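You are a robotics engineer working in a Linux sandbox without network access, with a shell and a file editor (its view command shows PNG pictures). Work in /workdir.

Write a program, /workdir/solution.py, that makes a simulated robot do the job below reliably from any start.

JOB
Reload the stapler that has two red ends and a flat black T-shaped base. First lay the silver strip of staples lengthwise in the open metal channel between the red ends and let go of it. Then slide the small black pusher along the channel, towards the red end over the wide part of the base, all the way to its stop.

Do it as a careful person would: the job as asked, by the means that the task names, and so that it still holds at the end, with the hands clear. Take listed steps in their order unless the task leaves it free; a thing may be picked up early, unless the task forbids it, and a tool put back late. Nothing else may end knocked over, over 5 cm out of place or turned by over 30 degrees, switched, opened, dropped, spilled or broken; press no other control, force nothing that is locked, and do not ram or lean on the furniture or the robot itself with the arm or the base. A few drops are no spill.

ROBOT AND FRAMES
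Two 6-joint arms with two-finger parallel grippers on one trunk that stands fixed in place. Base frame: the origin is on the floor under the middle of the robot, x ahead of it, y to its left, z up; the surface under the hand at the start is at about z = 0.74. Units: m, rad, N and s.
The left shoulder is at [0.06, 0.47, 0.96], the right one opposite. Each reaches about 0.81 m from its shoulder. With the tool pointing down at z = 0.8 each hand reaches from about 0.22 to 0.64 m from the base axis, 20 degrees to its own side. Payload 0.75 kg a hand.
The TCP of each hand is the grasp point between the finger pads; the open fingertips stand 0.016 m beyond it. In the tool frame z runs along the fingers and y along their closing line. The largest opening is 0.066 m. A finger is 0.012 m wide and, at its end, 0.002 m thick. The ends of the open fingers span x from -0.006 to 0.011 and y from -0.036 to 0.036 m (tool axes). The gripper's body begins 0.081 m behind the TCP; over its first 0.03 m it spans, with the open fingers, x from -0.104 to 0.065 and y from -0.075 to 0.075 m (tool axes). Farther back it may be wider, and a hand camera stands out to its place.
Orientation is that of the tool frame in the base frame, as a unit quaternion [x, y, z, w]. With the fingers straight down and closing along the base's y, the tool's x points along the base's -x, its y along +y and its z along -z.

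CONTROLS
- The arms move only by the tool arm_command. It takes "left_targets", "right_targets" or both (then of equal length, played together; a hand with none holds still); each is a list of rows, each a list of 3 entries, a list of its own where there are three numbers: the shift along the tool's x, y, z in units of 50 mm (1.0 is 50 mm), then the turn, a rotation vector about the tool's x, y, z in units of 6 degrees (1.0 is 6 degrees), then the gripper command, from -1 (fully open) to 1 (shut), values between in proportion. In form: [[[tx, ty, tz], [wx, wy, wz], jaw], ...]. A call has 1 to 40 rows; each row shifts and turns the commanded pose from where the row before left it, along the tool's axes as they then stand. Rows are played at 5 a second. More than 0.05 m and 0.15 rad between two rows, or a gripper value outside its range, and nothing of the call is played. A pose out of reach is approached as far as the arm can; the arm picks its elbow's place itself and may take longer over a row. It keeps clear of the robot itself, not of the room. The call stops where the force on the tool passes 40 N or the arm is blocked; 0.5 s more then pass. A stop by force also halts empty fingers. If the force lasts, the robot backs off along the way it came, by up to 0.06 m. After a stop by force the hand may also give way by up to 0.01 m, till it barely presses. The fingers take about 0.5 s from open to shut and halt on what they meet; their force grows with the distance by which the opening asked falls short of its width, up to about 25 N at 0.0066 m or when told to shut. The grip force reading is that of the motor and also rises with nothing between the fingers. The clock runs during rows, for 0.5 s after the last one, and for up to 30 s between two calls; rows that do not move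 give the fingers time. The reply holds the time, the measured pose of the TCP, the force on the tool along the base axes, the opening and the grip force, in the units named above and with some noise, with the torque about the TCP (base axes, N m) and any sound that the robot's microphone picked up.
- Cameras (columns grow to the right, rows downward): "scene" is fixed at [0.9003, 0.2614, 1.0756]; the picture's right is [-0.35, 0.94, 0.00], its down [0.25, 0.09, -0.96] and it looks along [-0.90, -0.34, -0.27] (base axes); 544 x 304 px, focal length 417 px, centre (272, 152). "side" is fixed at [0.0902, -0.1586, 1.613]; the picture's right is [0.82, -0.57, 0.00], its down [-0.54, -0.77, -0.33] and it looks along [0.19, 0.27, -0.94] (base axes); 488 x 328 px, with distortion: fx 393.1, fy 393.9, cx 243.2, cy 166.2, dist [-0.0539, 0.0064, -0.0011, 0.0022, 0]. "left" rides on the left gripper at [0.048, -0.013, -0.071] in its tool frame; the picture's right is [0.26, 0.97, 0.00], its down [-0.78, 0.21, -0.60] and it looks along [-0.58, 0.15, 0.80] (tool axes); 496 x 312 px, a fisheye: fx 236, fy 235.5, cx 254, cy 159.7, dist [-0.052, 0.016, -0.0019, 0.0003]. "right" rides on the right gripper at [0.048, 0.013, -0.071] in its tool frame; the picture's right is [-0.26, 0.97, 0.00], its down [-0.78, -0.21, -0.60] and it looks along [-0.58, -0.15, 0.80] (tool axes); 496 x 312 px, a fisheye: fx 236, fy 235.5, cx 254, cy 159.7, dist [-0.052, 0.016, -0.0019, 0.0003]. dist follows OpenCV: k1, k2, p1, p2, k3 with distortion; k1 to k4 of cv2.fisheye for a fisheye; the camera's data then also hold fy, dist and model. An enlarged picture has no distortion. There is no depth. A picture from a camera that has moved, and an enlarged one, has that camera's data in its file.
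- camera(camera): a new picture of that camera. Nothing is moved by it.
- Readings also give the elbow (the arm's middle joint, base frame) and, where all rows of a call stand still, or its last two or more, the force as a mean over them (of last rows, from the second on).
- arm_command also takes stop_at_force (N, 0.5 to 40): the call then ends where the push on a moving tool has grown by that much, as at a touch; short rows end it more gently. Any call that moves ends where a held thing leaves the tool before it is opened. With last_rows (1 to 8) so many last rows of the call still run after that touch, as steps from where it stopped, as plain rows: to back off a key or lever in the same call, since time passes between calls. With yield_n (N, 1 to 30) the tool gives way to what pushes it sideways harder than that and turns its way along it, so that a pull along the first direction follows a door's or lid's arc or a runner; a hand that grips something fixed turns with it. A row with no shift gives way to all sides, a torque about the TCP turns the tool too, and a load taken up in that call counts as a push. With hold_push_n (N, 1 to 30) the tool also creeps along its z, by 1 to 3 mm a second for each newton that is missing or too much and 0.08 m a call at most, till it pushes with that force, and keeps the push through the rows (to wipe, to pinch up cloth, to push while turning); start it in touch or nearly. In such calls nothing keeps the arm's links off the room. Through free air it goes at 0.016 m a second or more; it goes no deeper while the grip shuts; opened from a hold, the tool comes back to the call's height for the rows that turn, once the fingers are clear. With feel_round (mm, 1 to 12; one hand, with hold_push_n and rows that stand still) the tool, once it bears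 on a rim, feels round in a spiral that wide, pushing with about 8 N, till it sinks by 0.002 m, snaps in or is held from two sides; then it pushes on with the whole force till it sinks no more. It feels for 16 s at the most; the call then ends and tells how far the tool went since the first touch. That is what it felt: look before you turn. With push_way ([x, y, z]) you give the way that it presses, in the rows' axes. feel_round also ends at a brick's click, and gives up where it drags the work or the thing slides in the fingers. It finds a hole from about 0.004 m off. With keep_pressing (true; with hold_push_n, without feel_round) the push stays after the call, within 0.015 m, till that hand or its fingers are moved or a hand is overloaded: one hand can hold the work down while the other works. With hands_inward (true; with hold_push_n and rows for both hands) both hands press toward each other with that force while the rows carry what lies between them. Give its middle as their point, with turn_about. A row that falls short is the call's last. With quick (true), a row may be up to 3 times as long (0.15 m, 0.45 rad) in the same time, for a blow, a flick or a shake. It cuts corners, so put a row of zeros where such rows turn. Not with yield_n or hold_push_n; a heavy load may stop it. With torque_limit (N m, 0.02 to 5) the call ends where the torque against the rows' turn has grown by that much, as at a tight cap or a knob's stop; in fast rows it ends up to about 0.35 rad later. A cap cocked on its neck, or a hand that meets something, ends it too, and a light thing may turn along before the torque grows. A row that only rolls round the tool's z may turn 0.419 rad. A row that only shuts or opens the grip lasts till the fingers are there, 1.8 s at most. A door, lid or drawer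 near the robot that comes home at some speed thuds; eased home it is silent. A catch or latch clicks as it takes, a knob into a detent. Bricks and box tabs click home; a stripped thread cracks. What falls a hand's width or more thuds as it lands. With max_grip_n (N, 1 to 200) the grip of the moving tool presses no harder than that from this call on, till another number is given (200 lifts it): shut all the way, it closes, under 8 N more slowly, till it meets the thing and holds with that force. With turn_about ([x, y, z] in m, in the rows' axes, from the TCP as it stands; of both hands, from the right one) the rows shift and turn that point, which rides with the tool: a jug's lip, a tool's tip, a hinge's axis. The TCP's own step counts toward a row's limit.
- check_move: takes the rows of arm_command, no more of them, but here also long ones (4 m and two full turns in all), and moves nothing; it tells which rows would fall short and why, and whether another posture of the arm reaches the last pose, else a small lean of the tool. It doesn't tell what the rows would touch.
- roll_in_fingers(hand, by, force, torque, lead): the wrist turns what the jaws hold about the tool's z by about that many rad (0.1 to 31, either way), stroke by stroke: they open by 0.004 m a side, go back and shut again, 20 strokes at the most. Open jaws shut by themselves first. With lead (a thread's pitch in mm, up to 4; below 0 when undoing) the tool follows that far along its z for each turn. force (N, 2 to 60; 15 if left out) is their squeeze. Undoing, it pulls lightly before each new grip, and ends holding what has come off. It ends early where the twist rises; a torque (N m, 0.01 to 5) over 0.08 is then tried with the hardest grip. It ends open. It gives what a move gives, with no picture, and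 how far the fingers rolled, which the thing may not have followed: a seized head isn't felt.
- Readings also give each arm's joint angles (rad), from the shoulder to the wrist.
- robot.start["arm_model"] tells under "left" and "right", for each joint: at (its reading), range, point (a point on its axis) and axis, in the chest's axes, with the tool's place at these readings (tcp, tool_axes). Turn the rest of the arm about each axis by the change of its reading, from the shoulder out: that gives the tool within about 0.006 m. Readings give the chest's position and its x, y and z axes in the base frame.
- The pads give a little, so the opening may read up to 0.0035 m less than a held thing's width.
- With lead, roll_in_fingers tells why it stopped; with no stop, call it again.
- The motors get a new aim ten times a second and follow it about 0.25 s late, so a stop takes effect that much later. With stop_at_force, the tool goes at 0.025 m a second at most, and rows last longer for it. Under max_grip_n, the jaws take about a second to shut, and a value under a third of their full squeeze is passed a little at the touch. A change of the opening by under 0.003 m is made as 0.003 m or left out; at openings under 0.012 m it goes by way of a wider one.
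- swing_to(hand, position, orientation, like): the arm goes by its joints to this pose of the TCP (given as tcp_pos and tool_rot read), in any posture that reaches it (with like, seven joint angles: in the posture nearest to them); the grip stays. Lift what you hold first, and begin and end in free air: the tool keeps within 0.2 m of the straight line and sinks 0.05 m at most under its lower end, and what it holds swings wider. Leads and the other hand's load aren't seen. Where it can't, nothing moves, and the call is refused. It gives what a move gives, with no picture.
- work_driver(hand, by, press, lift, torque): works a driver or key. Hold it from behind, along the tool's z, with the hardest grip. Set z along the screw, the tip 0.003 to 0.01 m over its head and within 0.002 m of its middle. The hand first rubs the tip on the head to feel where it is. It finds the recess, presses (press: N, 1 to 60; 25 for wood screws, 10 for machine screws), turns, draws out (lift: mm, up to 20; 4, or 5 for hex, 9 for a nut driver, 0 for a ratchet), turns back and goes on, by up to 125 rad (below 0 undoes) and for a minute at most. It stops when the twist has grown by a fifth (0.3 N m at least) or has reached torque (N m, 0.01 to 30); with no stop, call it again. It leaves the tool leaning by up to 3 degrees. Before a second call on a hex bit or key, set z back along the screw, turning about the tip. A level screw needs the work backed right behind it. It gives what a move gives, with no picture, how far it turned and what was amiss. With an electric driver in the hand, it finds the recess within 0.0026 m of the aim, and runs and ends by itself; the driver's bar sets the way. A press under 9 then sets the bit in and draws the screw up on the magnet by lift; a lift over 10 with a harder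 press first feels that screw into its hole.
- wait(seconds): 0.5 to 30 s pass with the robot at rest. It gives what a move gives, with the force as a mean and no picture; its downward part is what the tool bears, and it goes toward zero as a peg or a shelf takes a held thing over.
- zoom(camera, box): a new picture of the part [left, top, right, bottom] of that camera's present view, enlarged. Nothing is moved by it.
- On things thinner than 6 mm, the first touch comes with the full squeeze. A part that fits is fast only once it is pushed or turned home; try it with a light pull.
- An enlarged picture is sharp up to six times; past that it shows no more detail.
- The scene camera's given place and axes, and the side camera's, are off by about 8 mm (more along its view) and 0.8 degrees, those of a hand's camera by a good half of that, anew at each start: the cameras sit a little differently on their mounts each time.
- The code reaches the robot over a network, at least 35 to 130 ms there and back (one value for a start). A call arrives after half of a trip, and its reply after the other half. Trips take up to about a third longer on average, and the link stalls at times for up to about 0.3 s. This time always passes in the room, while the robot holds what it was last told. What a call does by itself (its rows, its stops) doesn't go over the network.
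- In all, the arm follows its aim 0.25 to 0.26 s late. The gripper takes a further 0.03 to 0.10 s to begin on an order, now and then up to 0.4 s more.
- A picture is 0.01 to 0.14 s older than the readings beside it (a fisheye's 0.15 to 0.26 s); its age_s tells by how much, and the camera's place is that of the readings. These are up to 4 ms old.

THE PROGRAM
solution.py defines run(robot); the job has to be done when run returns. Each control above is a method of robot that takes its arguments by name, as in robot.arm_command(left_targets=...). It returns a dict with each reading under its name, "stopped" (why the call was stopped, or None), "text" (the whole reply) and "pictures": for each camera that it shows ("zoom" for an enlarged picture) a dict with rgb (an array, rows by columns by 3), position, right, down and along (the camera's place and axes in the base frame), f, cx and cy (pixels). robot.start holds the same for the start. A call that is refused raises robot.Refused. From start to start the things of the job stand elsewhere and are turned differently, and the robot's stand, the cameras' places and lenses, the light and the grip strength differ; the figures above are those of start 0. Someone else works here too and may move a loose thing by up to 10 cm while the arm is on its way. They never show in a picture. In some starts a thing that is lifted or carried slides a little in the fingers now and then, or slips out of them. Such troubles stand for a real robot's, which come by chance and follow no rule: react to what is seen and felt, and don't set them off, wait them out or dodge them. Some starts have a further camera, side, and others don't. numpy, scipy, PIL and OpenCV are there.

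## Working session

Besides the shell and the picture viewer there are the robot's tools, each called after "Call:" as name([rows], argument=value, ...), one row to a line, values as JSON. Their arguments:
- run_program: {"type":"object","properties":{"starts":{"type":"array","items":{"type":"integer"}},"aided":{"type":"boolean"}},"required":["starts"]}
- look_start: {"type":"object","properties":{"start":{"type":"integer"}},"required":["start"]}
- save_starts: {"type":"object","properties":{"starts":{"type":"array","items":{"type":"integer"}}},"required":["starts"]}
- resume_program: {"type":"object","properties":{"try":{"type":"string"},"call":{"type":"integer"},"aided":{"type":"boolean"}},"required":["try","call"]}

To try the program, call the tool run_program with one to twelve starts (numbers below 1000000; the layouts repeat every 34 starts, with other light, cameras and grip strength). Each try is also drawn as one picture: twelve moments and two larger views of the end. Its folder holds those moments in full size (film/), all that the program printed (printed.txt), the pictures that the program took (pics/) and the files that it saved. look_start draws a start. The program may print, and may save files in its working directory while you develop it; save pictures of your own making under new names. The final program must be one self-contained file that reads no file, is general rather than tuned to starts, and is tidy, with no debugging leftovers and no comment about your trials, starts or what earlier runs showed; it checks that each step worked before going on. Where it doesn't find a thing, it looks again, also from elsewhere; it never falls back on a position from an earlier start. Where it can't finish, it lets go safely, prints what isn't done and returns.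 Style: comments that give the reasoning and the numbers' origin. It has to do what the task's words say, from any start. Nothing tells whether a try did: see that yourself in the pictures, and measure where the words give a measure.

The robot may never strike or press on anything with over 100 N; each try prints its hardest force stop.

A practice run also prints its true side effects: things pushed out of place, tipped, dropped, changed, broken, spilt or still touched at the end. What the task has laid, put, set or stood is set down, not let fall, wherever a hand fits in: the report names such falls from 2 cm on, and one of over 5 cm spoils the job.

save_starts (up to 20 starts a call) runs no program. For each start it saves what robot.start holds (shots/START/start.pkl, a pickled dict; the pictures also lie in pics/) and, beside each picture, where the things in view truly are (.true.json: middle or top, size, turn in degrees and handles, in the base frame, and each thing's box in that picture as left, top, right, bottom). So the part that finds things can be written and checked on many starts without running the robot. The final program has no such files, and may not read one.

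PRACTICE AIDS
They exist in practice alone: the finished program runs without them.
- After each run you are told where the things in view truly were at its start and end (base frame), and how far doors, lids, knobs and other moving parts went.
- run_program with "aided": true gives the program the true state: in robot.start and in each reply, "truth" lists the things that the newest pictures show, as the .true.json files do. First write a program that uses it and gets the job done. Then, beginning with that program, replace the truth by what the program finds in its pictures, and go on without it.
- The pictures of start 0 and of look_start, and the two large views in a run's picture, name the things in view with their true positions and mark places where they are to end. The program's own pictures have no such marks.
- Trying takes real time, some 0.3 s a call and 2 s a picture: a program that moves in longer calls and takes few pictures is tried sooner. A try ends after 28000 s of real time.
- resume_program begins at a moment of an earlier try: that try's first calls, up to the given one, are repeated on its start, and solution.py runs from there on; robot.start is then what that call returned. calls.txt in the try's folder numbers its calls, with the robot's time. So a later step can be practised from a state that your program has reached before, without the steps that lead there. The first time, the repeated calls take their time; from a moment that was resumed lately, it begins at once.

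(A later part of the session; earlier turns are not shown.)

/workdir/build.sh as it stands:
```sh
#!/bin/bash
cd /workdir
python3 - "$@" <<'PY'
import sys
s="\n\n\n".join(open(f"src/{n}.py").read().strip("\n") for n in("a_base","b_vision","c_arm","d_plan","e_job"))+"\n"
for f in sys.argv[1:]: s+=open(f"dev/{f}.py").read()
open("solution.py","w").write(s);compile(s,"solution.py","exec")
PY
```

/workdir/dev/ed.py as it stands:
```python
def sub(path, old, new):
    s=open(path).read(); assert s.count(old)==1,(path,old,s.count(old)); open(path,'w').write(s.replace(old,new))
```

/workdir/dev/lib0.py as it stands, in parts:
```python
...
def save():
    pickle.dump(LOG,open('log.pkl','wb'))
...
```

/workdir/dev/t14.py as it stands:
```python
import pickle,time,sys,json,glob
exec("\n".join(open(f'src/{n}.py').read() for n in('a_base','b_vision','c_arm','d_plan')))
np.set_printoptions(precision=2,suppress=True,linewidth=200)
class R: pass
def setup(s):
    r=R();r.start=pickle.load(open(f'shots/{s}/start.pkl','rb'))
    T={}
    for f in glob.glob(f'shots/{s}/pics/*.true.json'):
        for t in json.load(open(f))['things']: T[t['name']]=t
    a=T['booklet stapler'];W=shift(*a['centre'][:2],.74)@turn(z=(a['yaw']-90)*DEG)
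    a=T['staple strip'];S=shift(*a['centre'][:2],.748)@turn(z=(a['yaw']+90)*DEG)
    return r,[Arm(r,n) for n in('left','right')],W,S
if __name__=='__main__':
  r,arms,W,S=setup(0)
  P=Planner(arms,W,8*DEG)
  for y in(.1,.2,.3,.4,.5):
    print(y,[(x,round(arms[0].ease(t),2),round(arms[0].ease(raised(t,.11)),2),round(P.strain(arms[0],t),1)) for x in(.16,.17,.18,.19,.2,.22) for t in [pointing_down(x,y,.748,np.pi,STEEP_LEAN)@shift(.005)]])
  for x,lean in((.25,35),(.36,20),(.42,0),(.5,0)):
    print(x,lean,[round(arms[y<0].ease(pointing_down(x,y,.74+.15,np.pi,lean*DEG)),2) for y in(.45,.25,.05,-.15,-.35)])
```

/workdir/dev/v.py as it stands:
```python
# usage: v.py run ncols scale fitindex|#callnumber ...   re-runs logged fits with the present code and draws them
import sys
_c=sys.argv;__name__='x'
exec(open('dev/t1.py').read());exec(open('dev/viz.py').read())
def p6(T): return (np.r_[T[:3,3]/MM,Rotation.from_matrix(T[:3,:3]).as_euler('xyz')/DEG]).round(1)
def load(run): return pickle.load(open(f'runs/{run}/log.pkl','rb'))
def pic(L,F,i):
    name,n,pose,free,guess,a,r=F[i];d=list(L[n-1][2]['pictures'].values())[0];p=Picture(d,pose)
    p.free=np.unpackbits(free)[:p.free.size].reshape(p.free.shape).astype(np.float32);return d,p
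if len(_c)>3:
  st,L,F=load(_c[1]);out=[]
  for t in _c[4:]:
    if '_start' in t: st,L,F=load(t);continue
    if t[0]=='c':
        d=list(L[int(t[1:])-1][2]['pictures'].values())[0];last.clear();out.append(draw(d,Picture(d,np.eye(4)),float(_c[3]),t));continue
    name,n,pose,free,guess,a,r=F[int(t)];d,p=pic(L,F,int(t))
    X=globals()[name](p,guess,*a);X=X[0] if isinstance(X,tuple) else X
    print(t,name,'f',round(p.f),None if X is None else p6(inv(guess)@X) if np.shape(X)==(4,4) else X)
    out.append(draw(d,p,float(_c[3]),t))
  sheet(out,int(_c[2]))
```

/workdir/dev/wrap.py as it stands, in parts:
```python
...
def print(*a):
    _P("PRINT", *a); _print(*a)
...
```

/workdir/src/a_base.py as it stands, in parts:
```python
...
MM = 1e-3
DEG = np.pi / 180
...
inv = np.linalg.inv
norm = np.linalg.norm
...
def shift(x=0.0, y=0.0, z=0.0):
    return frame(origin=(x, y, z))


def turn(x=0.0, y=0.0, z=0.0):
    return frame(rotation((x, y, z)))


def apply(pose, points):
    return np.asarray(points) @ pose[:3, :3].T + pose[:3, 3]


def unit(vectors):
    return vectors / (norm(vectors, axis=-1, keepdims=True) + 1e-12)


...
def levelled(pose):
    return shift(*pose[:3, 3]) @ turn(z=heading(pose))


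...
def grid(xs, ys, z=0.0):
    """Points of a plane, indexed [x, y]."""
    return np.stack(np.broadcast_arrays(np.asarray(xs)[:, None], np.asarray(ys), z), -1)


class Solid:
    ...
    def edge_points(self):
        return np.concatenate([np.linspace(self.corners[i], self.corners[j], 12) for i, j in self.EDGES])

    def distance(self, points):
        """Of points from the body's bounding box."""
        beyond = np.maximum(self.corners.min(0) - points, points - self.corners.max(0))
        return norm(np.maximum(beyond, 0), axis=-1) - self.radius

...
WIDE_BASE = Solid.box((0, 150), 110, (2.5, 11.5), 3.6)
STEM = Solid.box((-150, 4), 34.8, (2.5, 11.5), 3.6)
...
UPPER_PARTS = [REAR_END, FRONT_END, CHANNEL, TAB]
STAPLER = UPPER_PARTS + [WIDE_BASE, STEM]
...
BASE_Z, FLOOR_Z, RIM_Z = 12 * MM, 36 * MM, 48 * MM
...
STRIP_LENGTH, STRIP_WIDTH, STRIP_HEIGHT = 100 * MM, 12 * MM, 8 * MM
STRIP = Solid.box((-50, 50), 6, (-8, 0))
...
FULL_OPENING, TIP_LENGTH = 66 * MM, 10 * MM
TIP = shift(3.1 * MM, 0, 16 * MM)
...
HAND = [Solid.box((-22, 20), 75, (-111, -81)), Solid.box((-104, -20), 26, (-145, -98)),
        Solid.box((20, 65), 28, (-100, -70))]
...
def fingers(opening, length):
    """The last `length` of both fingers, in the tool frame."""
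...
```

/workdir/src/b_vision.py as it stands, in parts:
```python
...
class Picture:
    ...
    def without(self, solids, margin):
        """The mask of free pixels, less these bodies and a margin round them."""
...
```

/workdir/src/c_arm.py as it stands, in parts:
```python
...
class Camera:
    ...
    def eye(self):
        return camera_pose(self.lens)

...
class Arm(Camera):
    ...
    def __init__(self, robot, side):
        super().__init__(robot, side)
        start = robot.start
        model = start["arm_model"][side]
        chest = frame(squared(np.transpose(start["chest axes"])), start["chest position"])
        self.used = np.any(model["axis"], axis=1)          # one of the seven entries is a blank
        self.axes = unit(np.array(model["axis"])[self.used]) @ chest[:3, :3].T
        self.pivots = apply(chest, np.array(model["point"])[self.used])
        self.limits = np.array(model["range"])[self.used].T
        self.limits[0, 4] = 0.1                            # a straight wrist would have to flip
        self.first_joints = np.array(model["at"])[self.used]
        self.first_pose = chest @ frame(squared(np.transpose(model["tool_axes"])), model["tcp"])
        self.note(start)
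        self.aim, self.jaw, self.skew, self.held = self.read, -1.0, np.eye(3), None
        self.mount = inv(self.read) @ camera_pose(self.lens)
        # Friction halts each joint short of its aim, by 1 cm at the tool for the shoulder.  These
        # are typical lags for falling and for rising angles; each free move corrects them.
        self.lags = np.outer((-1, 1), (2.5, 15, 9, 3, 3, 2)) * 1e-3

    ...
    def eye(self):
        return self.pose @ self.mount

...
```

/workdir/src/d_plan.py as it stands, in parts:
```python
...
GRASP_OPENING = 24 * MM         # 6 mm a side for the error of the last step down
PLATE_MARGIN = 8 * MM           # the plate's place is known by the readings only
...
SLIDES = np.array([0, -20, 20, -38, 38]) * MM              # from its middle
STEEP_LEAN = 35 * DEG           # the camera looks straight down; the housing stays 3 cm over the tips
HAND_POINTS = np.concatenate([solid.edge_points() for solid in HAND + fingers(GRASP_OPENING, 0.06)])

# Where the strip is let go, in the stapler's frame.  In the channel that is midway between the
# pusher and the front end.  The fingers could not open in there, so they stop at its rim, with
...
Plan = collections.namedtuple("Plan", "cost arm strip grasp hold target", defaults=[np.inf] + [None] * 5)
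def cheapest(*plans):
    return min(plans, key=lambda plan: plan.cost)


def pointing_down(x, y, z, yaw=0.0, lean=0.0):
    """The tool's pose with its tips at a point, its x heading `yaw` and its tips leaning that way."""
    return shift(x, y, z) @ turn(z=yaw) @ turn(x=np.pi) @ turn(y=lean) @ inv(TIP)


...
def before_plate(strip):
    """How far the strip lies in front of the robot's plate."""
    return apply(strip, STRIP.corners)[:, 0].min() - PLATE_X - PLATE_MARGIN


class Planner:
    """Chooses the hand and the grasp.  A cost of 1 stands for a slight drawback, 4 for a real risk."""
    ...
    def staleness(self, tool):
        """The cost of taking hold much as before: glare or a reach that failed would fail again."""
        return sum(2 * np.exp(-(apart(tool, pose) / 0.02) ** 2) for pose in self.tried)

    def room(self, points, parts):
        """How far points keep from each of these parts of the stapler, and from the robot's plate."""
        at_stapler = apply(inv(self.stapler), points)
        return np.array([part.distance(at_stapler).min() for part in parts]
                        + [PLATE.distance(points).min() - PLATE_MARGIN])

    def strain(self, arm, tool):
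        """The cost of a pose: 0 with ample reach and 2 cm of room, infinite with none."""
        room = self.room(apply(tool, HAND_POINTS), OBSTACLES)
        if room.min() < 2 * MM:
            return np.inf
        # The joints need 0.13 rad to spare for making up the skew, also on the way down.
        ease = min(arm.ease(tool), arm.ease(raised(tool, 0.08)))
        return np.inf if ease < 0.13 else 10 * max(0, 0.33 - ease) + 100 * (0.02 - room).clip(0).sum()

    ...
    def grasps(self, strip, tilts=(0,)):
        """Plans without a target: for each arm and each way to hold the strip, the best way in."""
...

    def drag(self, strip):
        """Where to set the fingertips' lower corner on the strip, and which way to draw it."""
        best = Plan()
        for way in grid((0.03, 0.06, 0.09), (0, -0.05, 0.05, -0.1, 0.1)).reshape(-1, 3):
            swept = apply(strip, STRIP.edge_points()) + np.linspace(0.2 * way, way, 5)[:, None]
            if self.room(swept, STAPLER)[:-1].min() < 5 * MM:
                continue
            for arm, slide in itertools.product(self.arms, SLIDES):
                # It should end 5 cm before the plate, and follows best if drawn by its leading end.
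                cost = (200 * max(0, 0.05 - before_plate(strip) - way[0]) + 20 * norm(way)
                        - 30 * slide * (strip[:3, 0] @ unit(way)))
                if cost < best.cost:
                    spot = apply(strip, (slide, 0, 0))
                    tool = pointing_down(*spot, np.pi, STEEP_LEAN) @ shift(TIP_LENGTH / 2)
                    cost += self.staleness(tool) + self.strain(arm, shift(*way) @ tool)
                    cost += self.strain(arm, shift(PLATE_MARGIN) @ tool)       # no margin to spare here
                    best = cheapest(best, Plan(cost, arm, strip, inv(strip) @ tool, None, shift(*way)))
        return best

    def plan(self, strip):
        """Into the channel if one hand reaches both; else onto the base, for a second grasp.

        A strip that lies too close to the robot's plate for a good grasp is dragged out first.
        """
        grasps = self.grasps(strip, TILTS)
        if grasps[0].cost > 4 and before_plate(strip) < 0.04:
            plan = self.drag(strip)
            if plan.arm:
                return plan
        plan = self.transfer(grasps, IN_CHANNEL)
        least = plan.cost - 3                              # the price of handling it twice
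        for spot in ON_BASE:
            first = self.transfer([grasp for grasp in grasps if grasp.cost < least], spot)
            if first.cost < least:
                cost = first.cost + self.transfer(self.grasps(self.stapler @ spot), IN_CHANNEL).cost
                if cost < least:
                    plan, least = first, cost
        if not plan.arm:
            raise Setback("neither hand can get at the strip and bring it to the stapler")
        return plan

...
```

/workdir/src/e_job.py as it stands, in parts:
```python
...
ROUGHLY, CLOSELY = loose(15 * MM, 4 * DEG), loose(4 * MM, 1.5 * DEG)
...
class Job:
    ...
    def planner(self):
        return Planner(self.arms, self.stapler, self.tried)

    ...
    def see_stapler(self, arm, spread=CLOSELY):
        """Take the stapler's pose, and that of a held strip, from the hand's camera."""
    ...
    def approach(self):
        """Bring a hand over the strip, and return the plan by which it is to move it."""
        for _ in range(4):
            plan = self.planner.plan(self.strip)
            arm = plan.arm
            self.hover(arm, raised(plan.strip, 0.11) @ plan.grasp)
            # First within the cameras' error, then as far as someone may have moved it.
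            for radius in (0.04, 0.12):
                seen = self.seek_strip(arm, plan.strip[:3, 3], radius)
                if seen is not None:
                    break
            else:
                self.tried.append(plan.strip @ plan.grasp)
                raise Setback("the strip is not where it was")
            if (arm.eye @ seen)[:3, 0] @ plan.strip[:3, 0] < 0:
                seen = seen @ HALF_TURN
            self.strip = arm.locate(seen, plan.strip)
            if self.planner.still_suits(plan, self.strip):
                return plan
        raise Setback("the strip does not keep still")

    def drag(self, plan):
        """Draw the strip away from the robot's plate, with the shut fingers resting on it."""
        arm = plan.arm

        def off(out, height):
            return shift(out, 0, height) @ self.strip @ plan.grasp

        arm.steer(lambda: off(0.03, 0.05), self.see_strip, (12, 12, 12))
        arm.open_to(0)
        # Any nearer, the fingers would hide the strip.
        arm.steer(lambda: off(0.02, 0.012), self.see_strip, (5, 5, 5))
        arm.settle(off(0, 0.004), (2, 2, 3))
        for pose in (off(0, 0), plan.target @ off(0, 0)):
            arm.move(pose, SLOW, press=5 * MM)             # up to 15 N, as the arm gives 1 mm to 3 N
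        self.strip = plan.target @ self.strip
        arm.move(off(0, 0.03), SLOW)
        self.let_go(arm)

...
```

View /workdir/dev/m1.png

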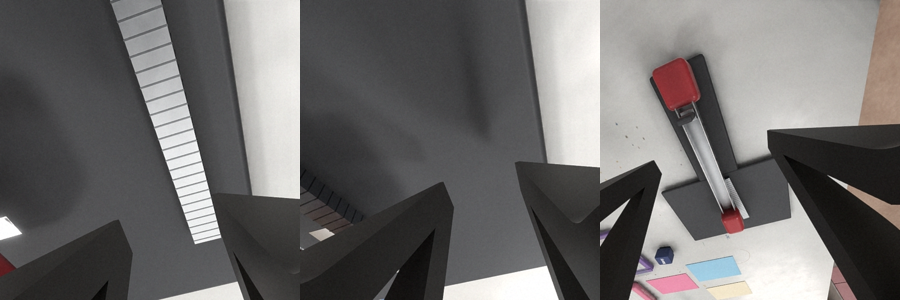

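```bash
cd /workdir && python3 - <<'E'
import sys,re; sys.path.insert(0,'dev')
from ed import sub
A,B,C,D,J=(f'src/{n}.py' for n in("a_base","b_vision","c_arm","d_plan","e_job"))
s=open(D).read()
i,j=s.index('    def drag(self, strip):'),s.index('    def plan(self, strip):')
s=s[:i]+'''    def ways_out(self, strip):
        """Ways to draw the strip from what overhangs it, as (cost, way, outward direction, give).

        `give` is the part of the margin to that thing which the fingers have to do without.
        """
        points = apply(strip, STRIP.edge_points())
        if before_plate(strip) < 0.04:
            for way in grid((0.03, 0.06, 0.09), (0, -0.05, 0.05, -0.1, 0.1)).reshape(-1, 3):
                if self.room(points + np.linspace(0.2 * way, way, 5)[:, None], STAPLER)[:-1].min() > 5 * MM:
                    # It should end 5 cm before the plate.
                    yield 200 * max(0, 0.05 - before_plate(strip) - way[0]), way, np.eye(3)[0], PLATE_MARGIN
        elif self.room(points, UPPER_PARTS).min() < 0.025:
            x, y, _ = apply(inv(self.stapler), strip[:3, 3])
            for side in (-1, 1):
                # On the stem only as far as its edge, over which the strip would roll.
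                length = (65 if x > 0 else 28) * MM - side * y
                if length > 5 * MM:
                    yield 0, side * length * self.stapler[:3, 1], side * self.stapler[:3, 1], 4 * MM

    def drag(self, strip):
        """Where to set the fingertips' lower corner on the strip, and which way to draw it."""
        best = Plan()
        for (cost, way, outward, give), arm, slide in itertools.product(self.ways_out(strip), self.arms, SLIDES):
            # The strip follows best if it is drawn by its leading end.
            cost += 20 * norm(way) - 30 * slide * (strip[:3, 0] @ unit(way))
            if cost < best.cost:
                spot = apply(strip, (slide, 0, 0)) + 2 * MM * outward
                tool = (pointing_down(*spot, np.arctan2(-outward[1], -outward[0]), STEEP_LEAN)
                        @ shift(TIP_LENGTH / 2))
                cost += self.staleness(tool) + sum(self.strain(arm, shift(*by) @ tool) for by in (give * outward, way))
                best = cheapest(best, Plan(cost, arm, strip, inv(strip) @ tool, None, shift(*way)))
        return best

'''+s[j:]
open(D,'w').write(s)
sub(D,'''        A strip that lies too close to the robot's plate for a good grasp is dragged out first.
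''','''        A strip too close to the robot's plate or to the channel for a good grasp is dragged out first.
''')
sub(D,'if grasps[0].cost > 4 and before_plate(strip) < 0.04:','if grasps[0].cost > 4:')
E
cat > dev/t23.py <<'E'
__name__='x';exec(open('dev/t14.py').read())
def p6(T): return (np.r_[T[:3,3]/MM,Rotation.from_matrix(T[:3,:3]).as_euler('xyz')/DEG]).round().astype(int).tolist()
def job(a):
    r,arms,W,S=setup(a[0]); out=f'{a} '
    for y in(-30,-22,-15,-8,0,8,15,22,30):
        S=W@shift(a[1]*MM,y*MM,.02)@turn(z=a[2]*DEG)
        try:
            p=Planner(arms,W,[]).plan(S); g=p6(p.grasp@TIP@turn(x=np.pi))
            out+=f'| {p.arm.name[0]}{"D" if p.hold is None else "G"}{p.cost:.0f} s{g[0]}'+('' if p.hold is None else f' t{g[3]}')
        except Setback: out+='| -'
    return out
import multiprocessing as mp,os
job.__module__='__main__'
with mp.Pool(os.cpu_count()) as p: print('\n'.join(p.map(job,[(s,x,h) for s in(32,0) for x in(-30,20,57,80) for h in(0,7)])))
E
time python3 dev/t23.py 2>&1 | tail -20
```

```text
(32, -30, 0) | rG6 s0 t-15| rD2 s-20| rD3 s-20| -| rG4 s0 t0| -| rD3 s-20| lD2 s-38| rG6 s0 t15
(32, -30, 7) | rG7 s0 t-16| rD1 s-38| rD2 s-38| -| -| -| lD3 s0| rD3 s-20| rG7 s-20 t15
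(32, 20, 0) | rD2 s-38| rD3 s-38| rD4 s-38| -| rG4 s0 t0| -| lD4 s-38| lD4 s-38| lD3 s-38
(32, 20, 7) | rD2 s-38| rD3 s-38| rD3 s-38| -| -| -| lD6 s0| lD4 s-38| lD4 s-38
(32, 57, 0) | rG10 s38 t-15| -| -| -| rG6 s38 t0| -| lD6 s-38| lD5 s-38| lD4 s-38
(32, 57, 7) | rG7 s38 t-8| rG11 s38 t-21| -| -| -| -| -| lD6 s-38| lD5 s-38
(32, 80, 0) | rG12 s38 t-21| lG10 s-38 t20| lG10 s-38 t20| lG9 s-38 t15| rG8 s38 t0| lG7 s-38 t15| lG7 s-38 t15| lG6 s-38 t8| lG6 s-38 t8
(32, 80, 7) | rG8 s38 t-8| rG13 s38 t-21| lG8 s-38 t15| lG8 s-38 t15| lG7 s-38 t15| lG7 s-38 t15| lG6 s-38 t8| lG5 s-38 t8| lG5 s-38 t8
(0, -30, 0) | rG6 s0 t-15| rD4 s-38| rD5 s-38| -| rG3 s0 t0| -| -| -| rG6 s0 t15
(0, -30, 7) | rG6 s0 t16| rD4 s-38| rD4 s-38| -| -| -| -| rG13 s-38 t21| rG6 s0 t16
(0, 20, 0) | rG8 s0 t15| -| -| -| rG4 s0 t0| -| -| -| rG7 s0 t15
(0, 20, 7) | rG6 s0 t16| rG11 s38 t-21| -| -| -| -| -| -| rG9 s0 t20
(0, 57, 0) | lG9 s-38 t-16| -| -| -| rG6 s-20 t0| lG9 s-38 t-16| -| -| rG9 s38 t15
(0, 57, 7) | rG7 s-38 t8| rG12 s38 t-21| -| lG9 s-38 t9| lG7 s-38 t0| lG7 s-38 t0| lG7 s-38 t0| lG7 s-38 t0| lG7 s-38 t0
(0, 80, 0) | lG4 s-38 t0| lG4 s-38 t0| lG4 s-38 t0| lG4 s-38 t0| lG4 s-38 t0| lG4 s-38 t0| lG4 s-38 t0| lG4 s-38 t0| lG4 s-38 t0
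(0, 80, 7) | lG4 s-38 t0| lG4 s-38 t0| lG4 s-38 t0| lG4 s-38 t0| lG4 s-38 t0| lG4 s-38 t0| lG4 s-38 t0| lG4 s-38 t0| lG4 s-38 t0
real	1m24.199s
user	2m6.571s
sys	0m0.083s
```

```bash
cd /workdir && python3 - <<'E'
import sys,re; sys.path.insert(0,'dev')
from ed import sub
A,B,C,D,J=(f'src/{n}.py' for n in("a_base","b_vision","c_arm","d_plan","e_job"))
s=open(D).read()
i,j=s.index('    def ways_out(self, strip):'),s.index('    def plan(self, strip):')
s=s[:i]+'''    def ways_out(self, strip):
        """Shifts that draw the strip from what overhangs it, each with its cost and the way outward."""
        points = apply(strip, STRIP.edge_points())
        if before_plate(strip) < 0.04:
            for way in grid((0.03, 0.06, 0.09), (0, -0.05, 0.05, -0.1, 0.1)).reshape(-1, 3):
                swept = points + np.linspace(0.2 * way, way, 5)[:, None]
                # It has to pass the stapler, and should end 5 cm before the plate.
                if self.room(swept, STAPLER)[:-1].min() > 5 * MM:
                    yield way, 200 * max(0, 0.05 - before_plate(strip) - way[0]), np.array([1.0, 0, 0])
        elif self.crowded(strip):
            for angle, length in itertools.product(np.arange(-90, 91, 45) * DEG, (0.015, 0.03, 0.05)):
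                outward = (self.stapler @ turn(z=angle))[:3, 0]
                drawn = shift(*length * outward) @ strip
                # It has to stay on the base, over whose edge it would roll, and should get 4 cm of room.
                feet = apply(inv(self.stapler) @ drawn, grid([0], (-8 * MM, 8 * MM), -STRIP_HEIGHT - BASE_Z / 2))
                if np.minimum(WIDE_BASE.distance(feet), STEM.distance(feet)).max() < 3 * MM:
                    room = self.room(drawn[:3, 3], UPPER_PARTS).min()
                    yield length * outward, 200 * max(0, 0.04 - room), outward

    def drag(self, strip):
        """Where to set the fingertips' lower corner on the strip, and which way to draw it."""
        best = Plan()
        for (way, cost, outward), arm, slide in itertools.product(self.ways_out(strip), self.arms, SPOTS):
            # The strip follows best if it is drawn by its leading end.
            cost += 20 * norm(way) - 30 * slide * (strip[:3, 0] @ unit(way)) + 15 * abs(slide)
            if cost < best.cost:
                inward = np.arctan2(-outward[1], -outward[0])
                tool = pointing_down(*apply(strip, (slide, 0, 0)), inward, STEEP_LEAN) @ shift(TIP_LENGTH / 2)
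                cost += self.staleness(tool) + self.strain(arm, shift(*way) @ tool)
                # There is no margin to spare under the overhang.
                spared = 4 * MM if self.crowded(strip) else PLATE_MARGIN
                cost += self.strain(arm, shift(*spared * outward) @ tool)
                best = cheapest(best, Plan(cost, arm, strip, inv(strip) @ tool, None, shift(*way)))
        return best

'''+s[j:]
open(D,'w').write(s)
sub(D,'''    def strain(self, arm, tool):
''','''    def crowded(self, strip):
        """Whether the strip lies so near the channel that the hand has to mind it to the millimetre."""
        return self.room(apply(strip, STRIP.edge_points()), UPPER_PARTS)[:-1].min() < 0.03

    def strain(self, arm, tool):
''')
sub(D,'''STEEP_LEAN = 35''','''SPOTS = np.r_[SLIDES, -45 * MM, 45 * MM]                   # shut fingertips fit nearer its ends
STEEP_LEAN = 35''')
sub(D,'''HAND_POINTS = np.concatenate([solid.edge_points() for solid in HAND + fingers(GRASP_OPENING, 0.06)])
''','''HAND_POINTS = np.concatenate([solid.edge_points() for solid in
                              HAND + fingers(GRASP_OPENING, 0.06) + fingers(STRIP_WIDTH, 0.06)])
''')
sub(J,'''        """Draw the strip away from the robot's plate, with the shut fingers resting on it."""
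        arm = plan.arm

        def off(out, height):
            return shift(out, 0, height) @ self.strip @ plan.grasp
''','''        """Draw the strip out into the open, with the shut fingers resting on it."""
        arm, outward = plan.arm, -levelled(plan.strip @ plan.grasp)[:2, 0]

        def off(out, height):
            return shift(*out * outward, height) @ self.strip @ plan.grasp
''')
sub(J,'''            # First within the cameras' error, then as far as someone may have moved it.
''','''            if self.planner.crowded(plan.strip):
                self.see_stapler(arm, ROUGHLY)             # seen from one place, both share their error
            # First within the cameras' error, then as far as someone may have moved it.
''')
E
sed -i 's/for s in(32,0) for x in(-30,20,57,80)/for s in(32,0) for x in(-30,20,57)/' dev/t23.py; time python3 dev/t23.py 2>&1 | tail -20
```

```text
(32, -30, 0) | rG6 s0 t-15| -| -| -| -| -| -| -| lD2 s17
(32, -30, 7) | rG7 s0 t-16| rG13 s38 t-21| -| -| -| -| -| lD3 s35| lD2 s35
(32, 20, 0) | rD2 s-45| rD3 s-45| rD4 s-45| -| -| -| lD5 s-45| lD4 s-45| lD3 s-23
(32, 20, 7) | rD2 s-45| rD2 s-45| rD4 s-45| -| -| -| lD6 s0| lD4 s-45| lD2 s42
(32, 57, 0) | rD5 s-45| rD6 s-45| rD7 s-45| -| -| lD4 s42| lD2 s42| lD1 s42| lD0 s42
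(32, 57, 7) | rD5 s-45| rD5 s-45| rD7 s-45| -| lD5 s42| lD3 s42| lD1 s42| lD1 s42| lD0 s42
(0, -30, 0) | rG6 s0 t-15| -| -| -| -| -| -| -| rG6 s0 t15
(0, -30, 7) | rG6 s0 t16| rG13 s38 t-21| -| -| -| -| -| rG13 s-38 t21| rG6 s0 t16
(0, 20, 0) | lD7 s-3| -| -| -| -| -| -| -| rG7 s0 t15
(0, 20, 7) | lD7 s-3| rG11 s38 t-21| -| -| -| -| -| -| rG9 s0 t20
(0, 57, 0) | lD0 s42| lD1 s42| lD2 s42| lD3 s42| lD5 s41| lD5 s41| lD5 s41| lD5 s41| lD4 s41
(0, 57, 7) | lD1 s42| lD2 s42| lD2 s42| lD5 s41| lD5 s41| lD5 s41| lD5 s41| lD5 s41| lD4 s41
real	0m48.413s
user	1m29.026s
sys	0m0.061s
```

```bash
cd /workdir && python3 - <<'E'
import sys,re,pickle; sys.path.insert(0,'dev')
from ed import sub
D='src/d_plan.py'
sub(D,'''            for angle, length in itertools.product(np.arange(-90, 91, 45) * DEG, (0.015, 0.03, 0.05)):
''','''            for angle, length in itertools.product(np.arange(-90, 91, 45) * DEG, (0.008, 0.015, 0.03, 0.05)):
''')
sub(D,'''                feet = apply(inv(self.stapler) @ drawn, grid([0], (-8 * MM, 8 * MM), -STRIP_HEIGHT - BASE_Z / 2))
                if np.minimum(WIDE_BASE.distance(feet), STEM.distance(feet)).max() < 3 * MM:
''','''                under = grid([0], (-STRIP_WIDTH / 2, STRIP_WIDTH / 2), -STRIP_HEIGHT)
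                under = apply(inv(self.stapler) @ drawn, under) * (1, 1, 0) + (0, 0, BASE_Z / 2)
                if np.minimum(WIDE_BASE.distance(under), STEM.distance(under)).max() < 2 * MM:
''')
sub(D,'''            if plan.arm:
                return plan
''','''            if plan.cost < grasps[0].cost:
                return plan
''')
st=pickle.load(open('shots/32/start.pkl','rb'))
import json
keep={k:st[k] for k in('arm_model','chest axes','chest position')}
open('dev/x_resume.py','w').write('''

_KEEP = %s
_run0 = run
def run(robot):
    start = dict(_KEEP); start.update(robot.wait(seconds=0.5)); pics = {}
    for n in ("scene", "side", "left", "right"):
        try: pics[n] = robot.camera(camera=n)["pictures"][n]
        except robot.Refused: pass
    start["pictures"] = pics
    robot.start = start
    _run0(robot)
''' % json.dumps(keep,default=lambda a:a.tolist()))
E
./build.sh x_resume wrap
```

```text
(no output)
```

Call:
resume_program(try="019_start1052", call=47, aided=true)

```text
start 1052: the program crashed; ended at 115 s after 0 calls; force stops 0; side effects: none; picture: runs/020_start1052/film.png
truly, at the start (base frame, m): staple strip middle [0.489, 0.216, 0.744], turned 16.0 degrees; booklet stapler staple channel top [0.396, -0.085, 0.776], turned 135.0 degrees; booklet stapler staple pusher middle [0.346, -0.134, 0.793], slid to 0.0 (shut 0.0, open 0.046); booklet stapler arm middle [0.446, -0.035, 0.785], turned to -0.0 degrees (shut 0.0, open 5.0); rubber stamp middle [0.375, -0.332, 0.753], turned -135.0 degrees; booklet stapler middle [0.417, -0.064, 0.765], turned 135.0 degrees; rubber stamp middle [0.283, -0.339, 0.753], turned -129.0 degrees; gift tag middle [0.526, -0.37, 0.741], turned -130.0 degrees; open ink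 pad middle [0.424, -0.453, 0.747], turned -135.0 degrees; gift tag middle [0.589, -0.306, 0.741], turned -139.0 degrees; eyelet press lever middle [0.708, -0.453, 0.941], turned to -0.0 degrees (shut 0.0, open 46.0); envelope middle [0.191, -0.46, 0.741], turned -133.0 degrees; card scrap middle [0.346, -0.559, 0.741], turned -150.0 degrees; ink cube middle [0.679, -0.085, 0.755], turned -145.0 degrees; corner rounder lever middle [0.558, -0.646, 0.912], turned to -0.0 degrees (shut 0.0, open 46.0)
truly, at the end (base frame, m): staple strip middle [0.446, -0.012, 0.756], turned 141.0 degrees; booklet stapler staple channel top [0.396, -0.085, 0.776], turned 135.0 degrees; booklet stapler staple pusher middle [0.346, -0.134, 0.793], slid to 0.0 (shut 0.0, open 0.046); booklet stapler arm middle [0.446, -0.035, 0.785], turned to -0.0 degrees (shut 0.0, open 5.0); booklet stapler middle [0.417, -0.064, 0.765], turned 135.0 degrees; ink cube middle [0.679, -0.085, 0.755], turned -145.0 degrees; card blank middle [0.721, 0.071, 0.741], turned -136.0 degrees; rubber stamp middle [0.375, -0.332, 0.753], turned -135.0 degrees; rubber stamp middle [0.283, -0.339, 0.753], turned -129.0 degrees; gift tag middle [0.589, -0.306, 0.741], turned -139.0 degrees; gift tag middle [0.526, -0.37, 0.741], turned -130.0 degrees
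truly, parts that move: booklet stapler staple pusher slides from 0 (shut) to 46 (open) mm: 0 at the start, 0 to 0 on the way, 0 at the end; booklet stapler arm turns from 0 (shut) to 5 (open) degrees: -0 at the start, -0 to -0 on the way, -0 at the end; eyelet press lever turns from 0 (shut) to 46 (open) degrees: -0 at the start, -0 to -0 on the way, -0 at the end; corner rounder lever turns from 0 (shut) to 46 (open) degrees: -0 at the start, -0 to -0 on the way, -0 at the end; corner rounder ram slides from 0 (shut) to 24 (open) mm: -0 at the start, -0 to -0 on the way, -0 at the end
n run_path
  File "<frozen runpy>", line 98, in _run_module_code
  File "<frozen runpy>", line 88, in _run_code
  File "solution.py", line 1489, in <module>
    _KEEP = {"arm_model": {"left": {"at": [0.90391, 0.28833, 0.0, 1.30778, -0.00087, 1.5598, 0.90216], "range": [[-3.05433, 3.05433], [-1.81514, 1.22173], [0.0, 0.0], [0.03491, 3.10669], [-3.05433, 3.05433], [-1.8326, 2.19911], [-3.05433, 3.05433]], "point": [[0.06, 0.47, -0.048], [0.06, 0.47, 0.0], [0.06, 0.47, 0.0], [0.1481, 0.3581, 0.2707], [0.2717, 0.201, 0.2656], [0.3336, 0.1225, 0.2631], [0.3327, 0.1237, 0.1584]], "axis": [[0.0, 0.0, -1.0], [0.7857, 0.6185, 0.0], [0.0, 0.0, 0.0], [0.7857, 0.6185, 0.0], [-0.6183, 0.7855, 0.0253], [0.7858, 0.6185, 0.0009], [0.0082, -0.0118, 0.9999]], "slides": [false, false, false, false, false, false, false], "tcp": [0.332, 0.1248, 0.0634], "tool_axes": [[-1.0, 0.0009, 0.0074], [0.001, 0.9999, 0.0118], [-0.0074, 0.0118, -0.9999]]}, "right": {"at": [0.72536, 0.20351, 0.0, 1.50639, -0.00052, 1.44635, 0.72396], "range": [[-3.05433, 3.05433], [-1.81514, 1.22173], [0.0, 0.0], [0.03491, 3.10669], [-3.05433, 3.05433], [-1.8326, 2.19911], [-3.05433, 3.05433]], "point": [[0.06, -0.47, -0.0481], [0.06, -0.47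, 0.0], [0.06, -0.47, 0.0], [0.149, -0.3911, 0.2818], [0.2972, -0.2597, 0.2541], [0.3713, -0.194, 0.2402], [0.3702, -0.1951, 0.1355]], "axis": [[0.0, 0.0, 1.0], [-0.6634, 0.7483, 0.0], [0.0, 0.0, 0.0], [-0.6634, 0.7483, 0.0], [0.7411, 0.657, -0.1386], [-0.6634, 0.7482, -0.0005], [-0.0106, -0.0101, -0.9999]], "slides": [false, false, false, false, false, false, false], "tcp": [0.3693, -0.196, 0.0405], "tool_axes": [[-1.0, -0.0007, 0.0098], [-0.0008, 0.9999, -0.0101], [-0.0098, -0.0101, -0.9999]]}}, "chest axes": [[1.0, 0.0, 0.0], [0.0, 1.0, 0.0], [0.0, 0.0, 1.0]], "chest position": [-0.0001, -0.0002, 0.9601]}
                                                                                                                                                                                                                                                                                                                                                                                                                                                                                                                                                                                                                              ^^^^^
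NameError: name 'false' is not defined. Did you mean: 'False'?
```

```bash
cd /workdir && sed -i 's/false/False/g' dev/x_resume.py && ./build.sh x_resume wrap
```

```text
(no output)
```

Call:
resume_program(try="019_start1052", call=47, aided=true)

```text
start 1052: the program ran to its end; ended at 1377 s after 1101 calls; force stops 0; side effects: none; picture: runs/021_start1052/film.png
truly, at the start (base frame, m): staple strip middle [0.489, 0.216, 0.744], turned 16.0 degrees; booklet stapler staple channel top [0.396, -0.085, 0.776], turned 135.0 degrees; booklet stapler staple pusher middle [0.346, -0.134, 0.793], slid to 0.0 (shut 0.0, open 0.046); booklet stapler arm middle [0.446, -0.035, 0.785], turned to -0.0 degrees (shut 0.0, open 5.0); rubber stamp middle [0.375, -0.332, 0.753], turned -135.0 degrees; booklet stapler middle [0.417, -0.064, 0.765], turned 135.0 degrees; rubber stamp middle [0.283, -0.339, 0.753], turned -129.0 degrees; gift tag middle [0.526, -0.37, 0.741], turned -130.0 degrees; open ink pad middle [0.424, -0.453, 0.747], turned -135.0 degrees; gift tag middle [0.589, -0.306, 0.741], turned -139.0 degrees; eyelet press lever middle [0.708, -0.453, 0.941], turned to -0.0 degrees (shut 0.0, open 46.0); envelope middle [0.191, -0.46, 0.741], turned -133.0 degrees; card scrap middle [0.346, -0.559, 0.741], turned -150.0 degrees; ink cube middle [0.679, -0.085, 0.755], turned -145.0 degrees; corner rounder lever middle [0.558, -0.646, 0.912], turned to -0.0 degrees (shut 0.0, open 46.0)
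truly, at the end (base frame, m): staple strip middle [0.454, -0.021, 0.756], turned 142.0 degrees; booklet stapler staple channel top [0.396, -0.089, 0.776], turned 134.0 degrees; booklet stapler staple pusher middle [0.346, -0.137, 0.793], slid to 0.0 (shut 0.0, open 0.046); open ink pad middle [0.424, -0.453, 0.747], turned -135.0 degrees; rubber stamp middle [0.283, -0.339, 0.753], turned -129.0 degrees; rubber stamp middle [0.375, -0.332, 0.753], turned -135.0 degrees; card scrap middle [0.346, -0.559, 0.741], turned -150.0 degrees; envelope middle [0.191, -0.46, 0.741], turned -133.0 degrees; gift tag middle [0.526, -0.37, 0.741], turned -130.0 degrees; corner rounder lever middle [0.558, -0.646, 0.912], turned to -0.0 degrees (shut 0.0, open 46.0); wax seal stamp middle [0.318, -0.7, 0.782], turned -135.0 degrees; corner rounder ram middle [0.571, -0.655, 0.822], slid to -0.0 (shut 0.0, open 0.024); wax spoon middle [0.437, -0.719, 0.796], turned -135.0 degrees; corner rounder middle [0.566, -0.594, 0.8], turned -127.0 degrees; gift tag middle [0.589, -0.306, 0.741], turned -139.0 degrees; powdered card middle [0.071, -0.594, 0.741], turned -137.0 degrees
truly, parts that move: booklet stapler staple pusher slides from 0 (shut) to 46 (open) mm: 0 at the start, 0 to 0 on the way, 0 at the end; booklet stapler arm turns from 0 (shut) to 5 (open) degrees: -0 at the start, -0 to -0 on the way, -0 at the end; eyelet press lever turns from 0 (shut) to 46 (open) degrees: -0 at the start, -0 to -0 on the way, -0 at the end; corner rounder lever turns from 0 (shut) to 46 (open) degrees: -0 at the start, -0 to -0 on the way, -0 at the end; stamp platform lid turns from 0 (shut) to 168 (open) degrees: -0.8 at the start, -0.8 to -0.8 on the way, -0.8 at the end; eyelet press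 ram slides from 0 (shut) to 24 (open) mm: 0 at the start, 0 to 0 on the way, 0 at the end; corner rounder ram slides from 0 (shut) to 24 (open) mm: -0 at the start, -0 to -0 on the way, -0 at the end
Setback: the strip is not where it was
Setback: the strip is not where it was
Setback: the strip is not where it was
Setback: the strip is not where it was
Setback: the strip of staples is nowhere to be seen
Setback: the strip of staples is nowhere to be seen
Setback: the strip of staples is nowhere to be seen
Setback: the strip of staples is nowhere to be seen
Setback: the strip of staples is nowhere to be seen
Setback: the strip of staples is nowhere to be seen
Setback: the strip of staples is nowhere to be seen
Setback: the strip of staples is nowhere to be seen
Not done: the strip is not in the channel, and the pusher is not at its stop.
```

```bash
cd /workdir && sed 's/  */ /g; s/\[ /[/g; s/ cpu.*//; s/ w 0.*//' runs/021_start1052/out.txt | sed -n '/>> approach/,/nowhere/p' | grep -v -E "let_go|recover|fit_stapler|fit_pusher|find_stapler|open_to" | awk '/fit_strip None/{n++; l=$1" "$2; next} {if(n) print "  ("n" None, last "l")"; n=0; print}' | cut -c1-170 | head -56
```

```text
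>> approach
 plan left 1.32 strip [446.1 -7.6 759.6 -0.2 0. 50.3] grasp [41.8 -2.6 2.9 -0.2 -34.8 -140.7] target [0.5 50. -0. 0. 0. 0. ]
#26 t=145.5 right move [-15.6 -347. 45.5 -0.1 1.9 -43.4] miss [0.5 6.7 0. ]
#27 t=152.5 left move [148.1 -426.1 -69.2 -26.7 28.7 85.9] miss [3.4 4.3 -0.9]
 see_stapler tips [107.9 23.4 126.4] skew [1.6 2.8 -0.6]
#29 fit25 fit_strip [4.7 -1.4 11.8 5.4 1. -7.3] 
 plan left 3.52 strip [460.1 -15.5 764.3 -0. 0. 50.3] grasp [41.8 -2.6 2.9 -0. -35. -140.8] target [0.5 50. -0. 0. 0. 0. ]
#30 t=156.7 left move [9.8 -11.9 5.4 0.4 2.1 -2.4] miss [3.8 5.5 -2.8]
 see_stapler tips [113.7 9. 129.1] skew [1.8 2.7 -0.3]
  (8 None, last #33 fit34)
PRINT Setback: the strip is not where it was
#36 t=167.0 left move [-161.8 429.3 65.8 24.2 -27.2 -85.6] miss [-3.1 -1.7 2.4]
#37 t=172.6 right move [10.4 341.6 -60. -2.1 -1. 43.4] miss [3.8 -1.2 9.1]
 see_stapler tips [-82.4 20.3 149.8] skew [0.2 4.3 -4. ]
  (1 None, last #39 fit38)
 inspect right travel 0.0 loaded False ends [[12.1 -4.4 16.8] [111.6 5.6 16.8]]
#40 fit39 fit_strip [-12.5 3.6 5.8 -1.3 -0.2 -5.2] 
>> approach
 plan left 2.34 strip [444. -9.6 757.8 -1.3 -0.2 49.8] grasp [41.9 -2.7 2.8 -1.4 -34.3 -139.5] target [0.4 50. 0. 0. 0. 0. ]
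#41 t=181.3 right move [-14.7 -347.1 50.9 0.2 1.2 -43.4] miss [-1.5 10.1 -1.5]
#42 t=188.4 left move [146.1 -427.7 -71.6 -26.7 27.9 85.4] miss [2.1 0.9 -0.2]
 see_stapler tips [101.7 21.3 125.4] skew [1.5 2.8 -0.5]
  (8 None, last #45 fit48)
PRINT Setback: the strip is not where it was
#48 t=198.7 left move [-145.1 428.5 69.4 27.4 -26.9 -86.3] miss [-1.7 -1. 1. ]
#49 t=204.7 right move [13.8 366.4 -58.5 -2.5 -1.1 43.2] miss [0.5 0.7 6.1]
 see_stapler tips [-62.4 42.2 147.2] skew [0. 4.3 -3.9]
  (1 None, last #51 fit52)
 inspect right travel 0.0 loaded False ends [[5.1 10.5 10.5] [104.7 19.9 10.8]]
#52 fit53 fit_strip [-4.8 2. 5.8 -1.2 0.1 -0.2] 
>> approach
 plan left 4.37 strip [443.4 -10.1 757.8 -1.2 0.1 49.8] grasp [41.8 -2.7 2.8 -1. -34.2 -139.7] target [0.5 50. 0. 0. 0. 0. ]
#53 t=214.1 right move [-12.8 -377.2 53.9 0.2 0.6 -43.2] miss [2.5 6.5 1.6]
#54 t=221.2 left move [144.1 -428.8 -70.4 -27. 27.3 86.2] miss [1.5 -0. 0.9]
 see_stapler tips [99.8 21.1 126.6] skew [1.6 2.8 -0.7]
#56 fit55 fit_strip [5.7 -0.2 13. 6.3 0.3 -2.6] 
 plan left 7.02 strip [459.1 -16.8 766.3 -0. 0. 49.8] grasp [41.8 -2.6 2.9 0. -35. -140.3] target [0.5 50. 0. 0. 0. 0. ]
#57 t=225.6 left move [13.5 -6.3 7. 2.5 2.3 -1.9] miss [2. 2.4 -3. ]
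 see_stapler tips [109. 7. 130.5] skew [1.7 2.5 -0.2]
  (8 None, last #60 fit64)
PRINT Setback: the strip is not where it was
#63 t=235.8 left move [-159.4 433.6 64.4 23.2 -26.2 -85.5] miss [-1.3 -3.2 0.6]
#64 t=241.8 right move [8.2 370.1 -61.6 -1.7 0.4 42.8] miss [-1.6 -3.2 2.9]
 see_stapler tips [-67.7 42.6 144.1] skew [0. 4.3 -3.9]
  (1 None, last #66 fit68)
 inspect right travel -0.00025 loaded False ends [[10.7 -4.6 19.3] [110.3 4.4 19.3]]
#67 fit69 fit_strip [-10.4 4. 5.9 0.2 0.3 -3.6] 
>> approach
 plan left 4.98 strip [443.8 -11.1 757.9 0.2 0.3 51.4] grasp [34.8 -2.5 2.9 0.4 -34.9 -142. ] target [0.4 50. -0. 0. 0. 0. ]
#68 t=251.2 right move [-9.1 -373.4 57.1 0.4 0. -43.3] miss [0.7 3. 0.7]
#69 t=258.3 left move [138.8 -432.2 -70. -26.7 28. 86.1] miss [0.8 -0.2 1.3]
 see_stapler tips [91.9 21.1 126.7] skew [1.5 2.7 -0.5]
#71 fit71 fit_strip [3.6 -0.4 12.5 4.1 0.4 -5.8] 
>> drag 
#72 t=263.0 left move [11.7 27.7 -54.1 1. 0.4 -1.7] miss [1.6 0.5 1.4]
#73 fit72 fit_strip [-2.7 2. -0.4 -0.2 -0.5 -0.4] 
```

```bash
cd /workdir && python3 dev/v.py runs/021_start1052 3 0.4 25 71 72 >/dev/null 2>&1; python3 -c "
from PIL import Image; i=Image.open('dev/m1.png'); print(i.size); i.thumbnail((1100,400)); i.save('dev/m1.png')"; sed 's/  */ /g; s/\[ /[/g; s/ cpu.*//; s/ w 0.*//' runs/021_start1052/out.txt | sed -n '/>> drag/,/let_go/p' | sed -n 4,24p | cut -c1-110
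```

```text
(900, 300)
 see_strip tips [62.8 13.4 54.2 -0.4 -35.3 -140.5] skew [-1. -0.2 2. ]
 open_to 0 0.0
#75 t=267.4 left move [-4.9 -12. -37.4 0.4 -0.6 -1. ] miss [0.7 1.8 -0.3]
#76 fit73 fit_strip [0.3 3. -0.8 1.3 0.1 -0.8] 
 see_strip tips [51.9 8.5 15.2 1.5 -35.7 -141.5] skew [-1.8 -1.2 2.8]
#77 t=269.6 left move [-2.1 -20.3 -8.4 0.8 0.9 -1.1] miss [2.3 3.8 -2.6]
#78 t=270.8 left move [-2.3 -3.8 2.6 -0.8 0.7 0.2] miss [2.1 3.3 -2.8]
#79 t=272.0 left move [-2.1 -3.3 2.8 -0.5 0.2 0.1] miss [0.5 2.8 -3.8]
#80 t=273.2 left move [-0.5 -2.8 3.8 -0.3 -0.4 -0.3] miss [0. 2.7 -3.9]
 TRUTH staple strip [0.447, -0.014, 0.756] 141.0
 TRUTH booklet stapler [0.417, -0.065, 0.765] 135.0
#81 t=274.4 left move [-0. -2.7 3.9 -0.3 -0.4 -0.1] miss [-0. 1. -2.8]
 TRUTH staple strip [0.452, -0.02, 0.756] 142.0
 TRUTH booklet stapler [0.417, -0.067, 0.765] 134.0
#82 t=275.6 left move [0. -1. -1.2 -0.2 -0.1 -0.2] miss [1.8 -1.4 -0.1]
 TRUTH staple strip [0.454, -0.021, 0.756] 142.0
 TRUTH booklet stapler [0.418, -0.068, 0.765] 134.0
#83 t=278.8 left move [-1.4 51.4 0.1 0.3 0.2 -0.2] miss [-2.8 -2.8 -8.3]
#84 t=281.4 left move [2.8 2.8 38.3 0.3 -0.7 -0.5] miss [-0.9 2. -9.6]
>> let_go left
```

View /workdir/dev/m1.png

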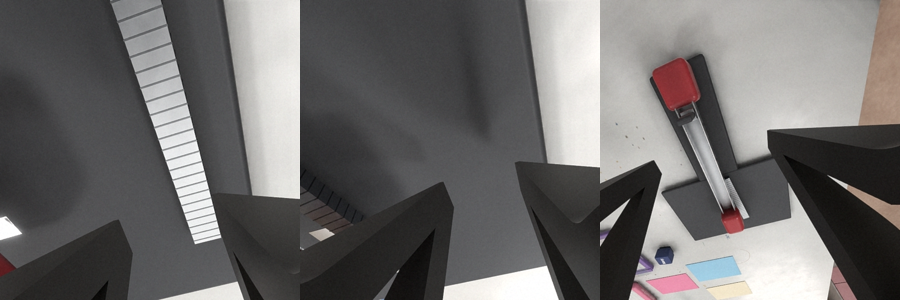

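```bash
cd /workdir && ls -la runs/021_start1052 | cut -c20-; ls runs/021_start1052/pics | grep png | sed -n 20,75p | sed 's/.png//; s/_zoom//' | tr '\n' ' '; sed -n 70,80p runs/021_start1052/calls.txt | tr '\n' ';'
```

```text
t agent      4096 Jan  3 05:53 .
t agent      4096 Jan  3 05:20 ..
t agent     21719 Jan  1  1970 calls.txt
t agent      4096 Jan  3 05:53 film
t agent   1504438 Jan  1  1970 film.png
t agent 664312343 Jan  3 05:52 log.pkl
t agent     75967 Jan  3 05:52 out.txt
t agent     69632 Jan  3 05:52 pics
t agent       650 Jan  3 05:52 printed.txt
t agent     78567 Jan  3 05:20 solution.py
088 089 093 094 097 098 099 1002 1003 1004 1005 1006 1007 100_scene 1010 1011 1012 1013 1014 1015 1018 1019 101 1020 1021 1022 1023 1026 1027 1028 1029 1030 1031 1033 1034 1035 1036 1037 1038 1041 1042 1043 1044 1045 1046 1048 1049 1050 1051 1052 1053 1057 1058 1059 105 1060 70 137.0 s zoom;71 137.6 s zoom;72 138.0 s zoom;73 145.5 s arm_command;74 152.5 s arm_command;75 152.6 s zoom;76 153.3 s zoom;77 156.7 s arm_command;78 156.8 s zoom;79 157.5 s zoom;80 158.2 s zoom;
```

```bash
cd /workdir && python3 - <<'E'
import pickle,numpy as np
from PIL import Image
p='runs/021_start1052/log.pkl'
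start,log,fits=pickle.load(open(p,'rb'))
pickle.dump((start,log[:130],[f for f in fits if f[1]<=130]),open('dev/log21.pkl','wb'))
ims=[Image.fromarray(np.uint8(list(log[n-1][2]['pictures'].values())[0]['rgb'])) for n in(29,32,73,76)]
ims=[i.resize((int(i.width*280/i.height),280)) for i in ims]
m=Image.new('RGB',(sum(i.width for i in ims),280));x=0
for i in ims: m.paste(i,(x,0));x+=i.width
m.save('dev/m1.png')
E
rm runs/021_start1052/log.pkl
```

```text
(no output)
```

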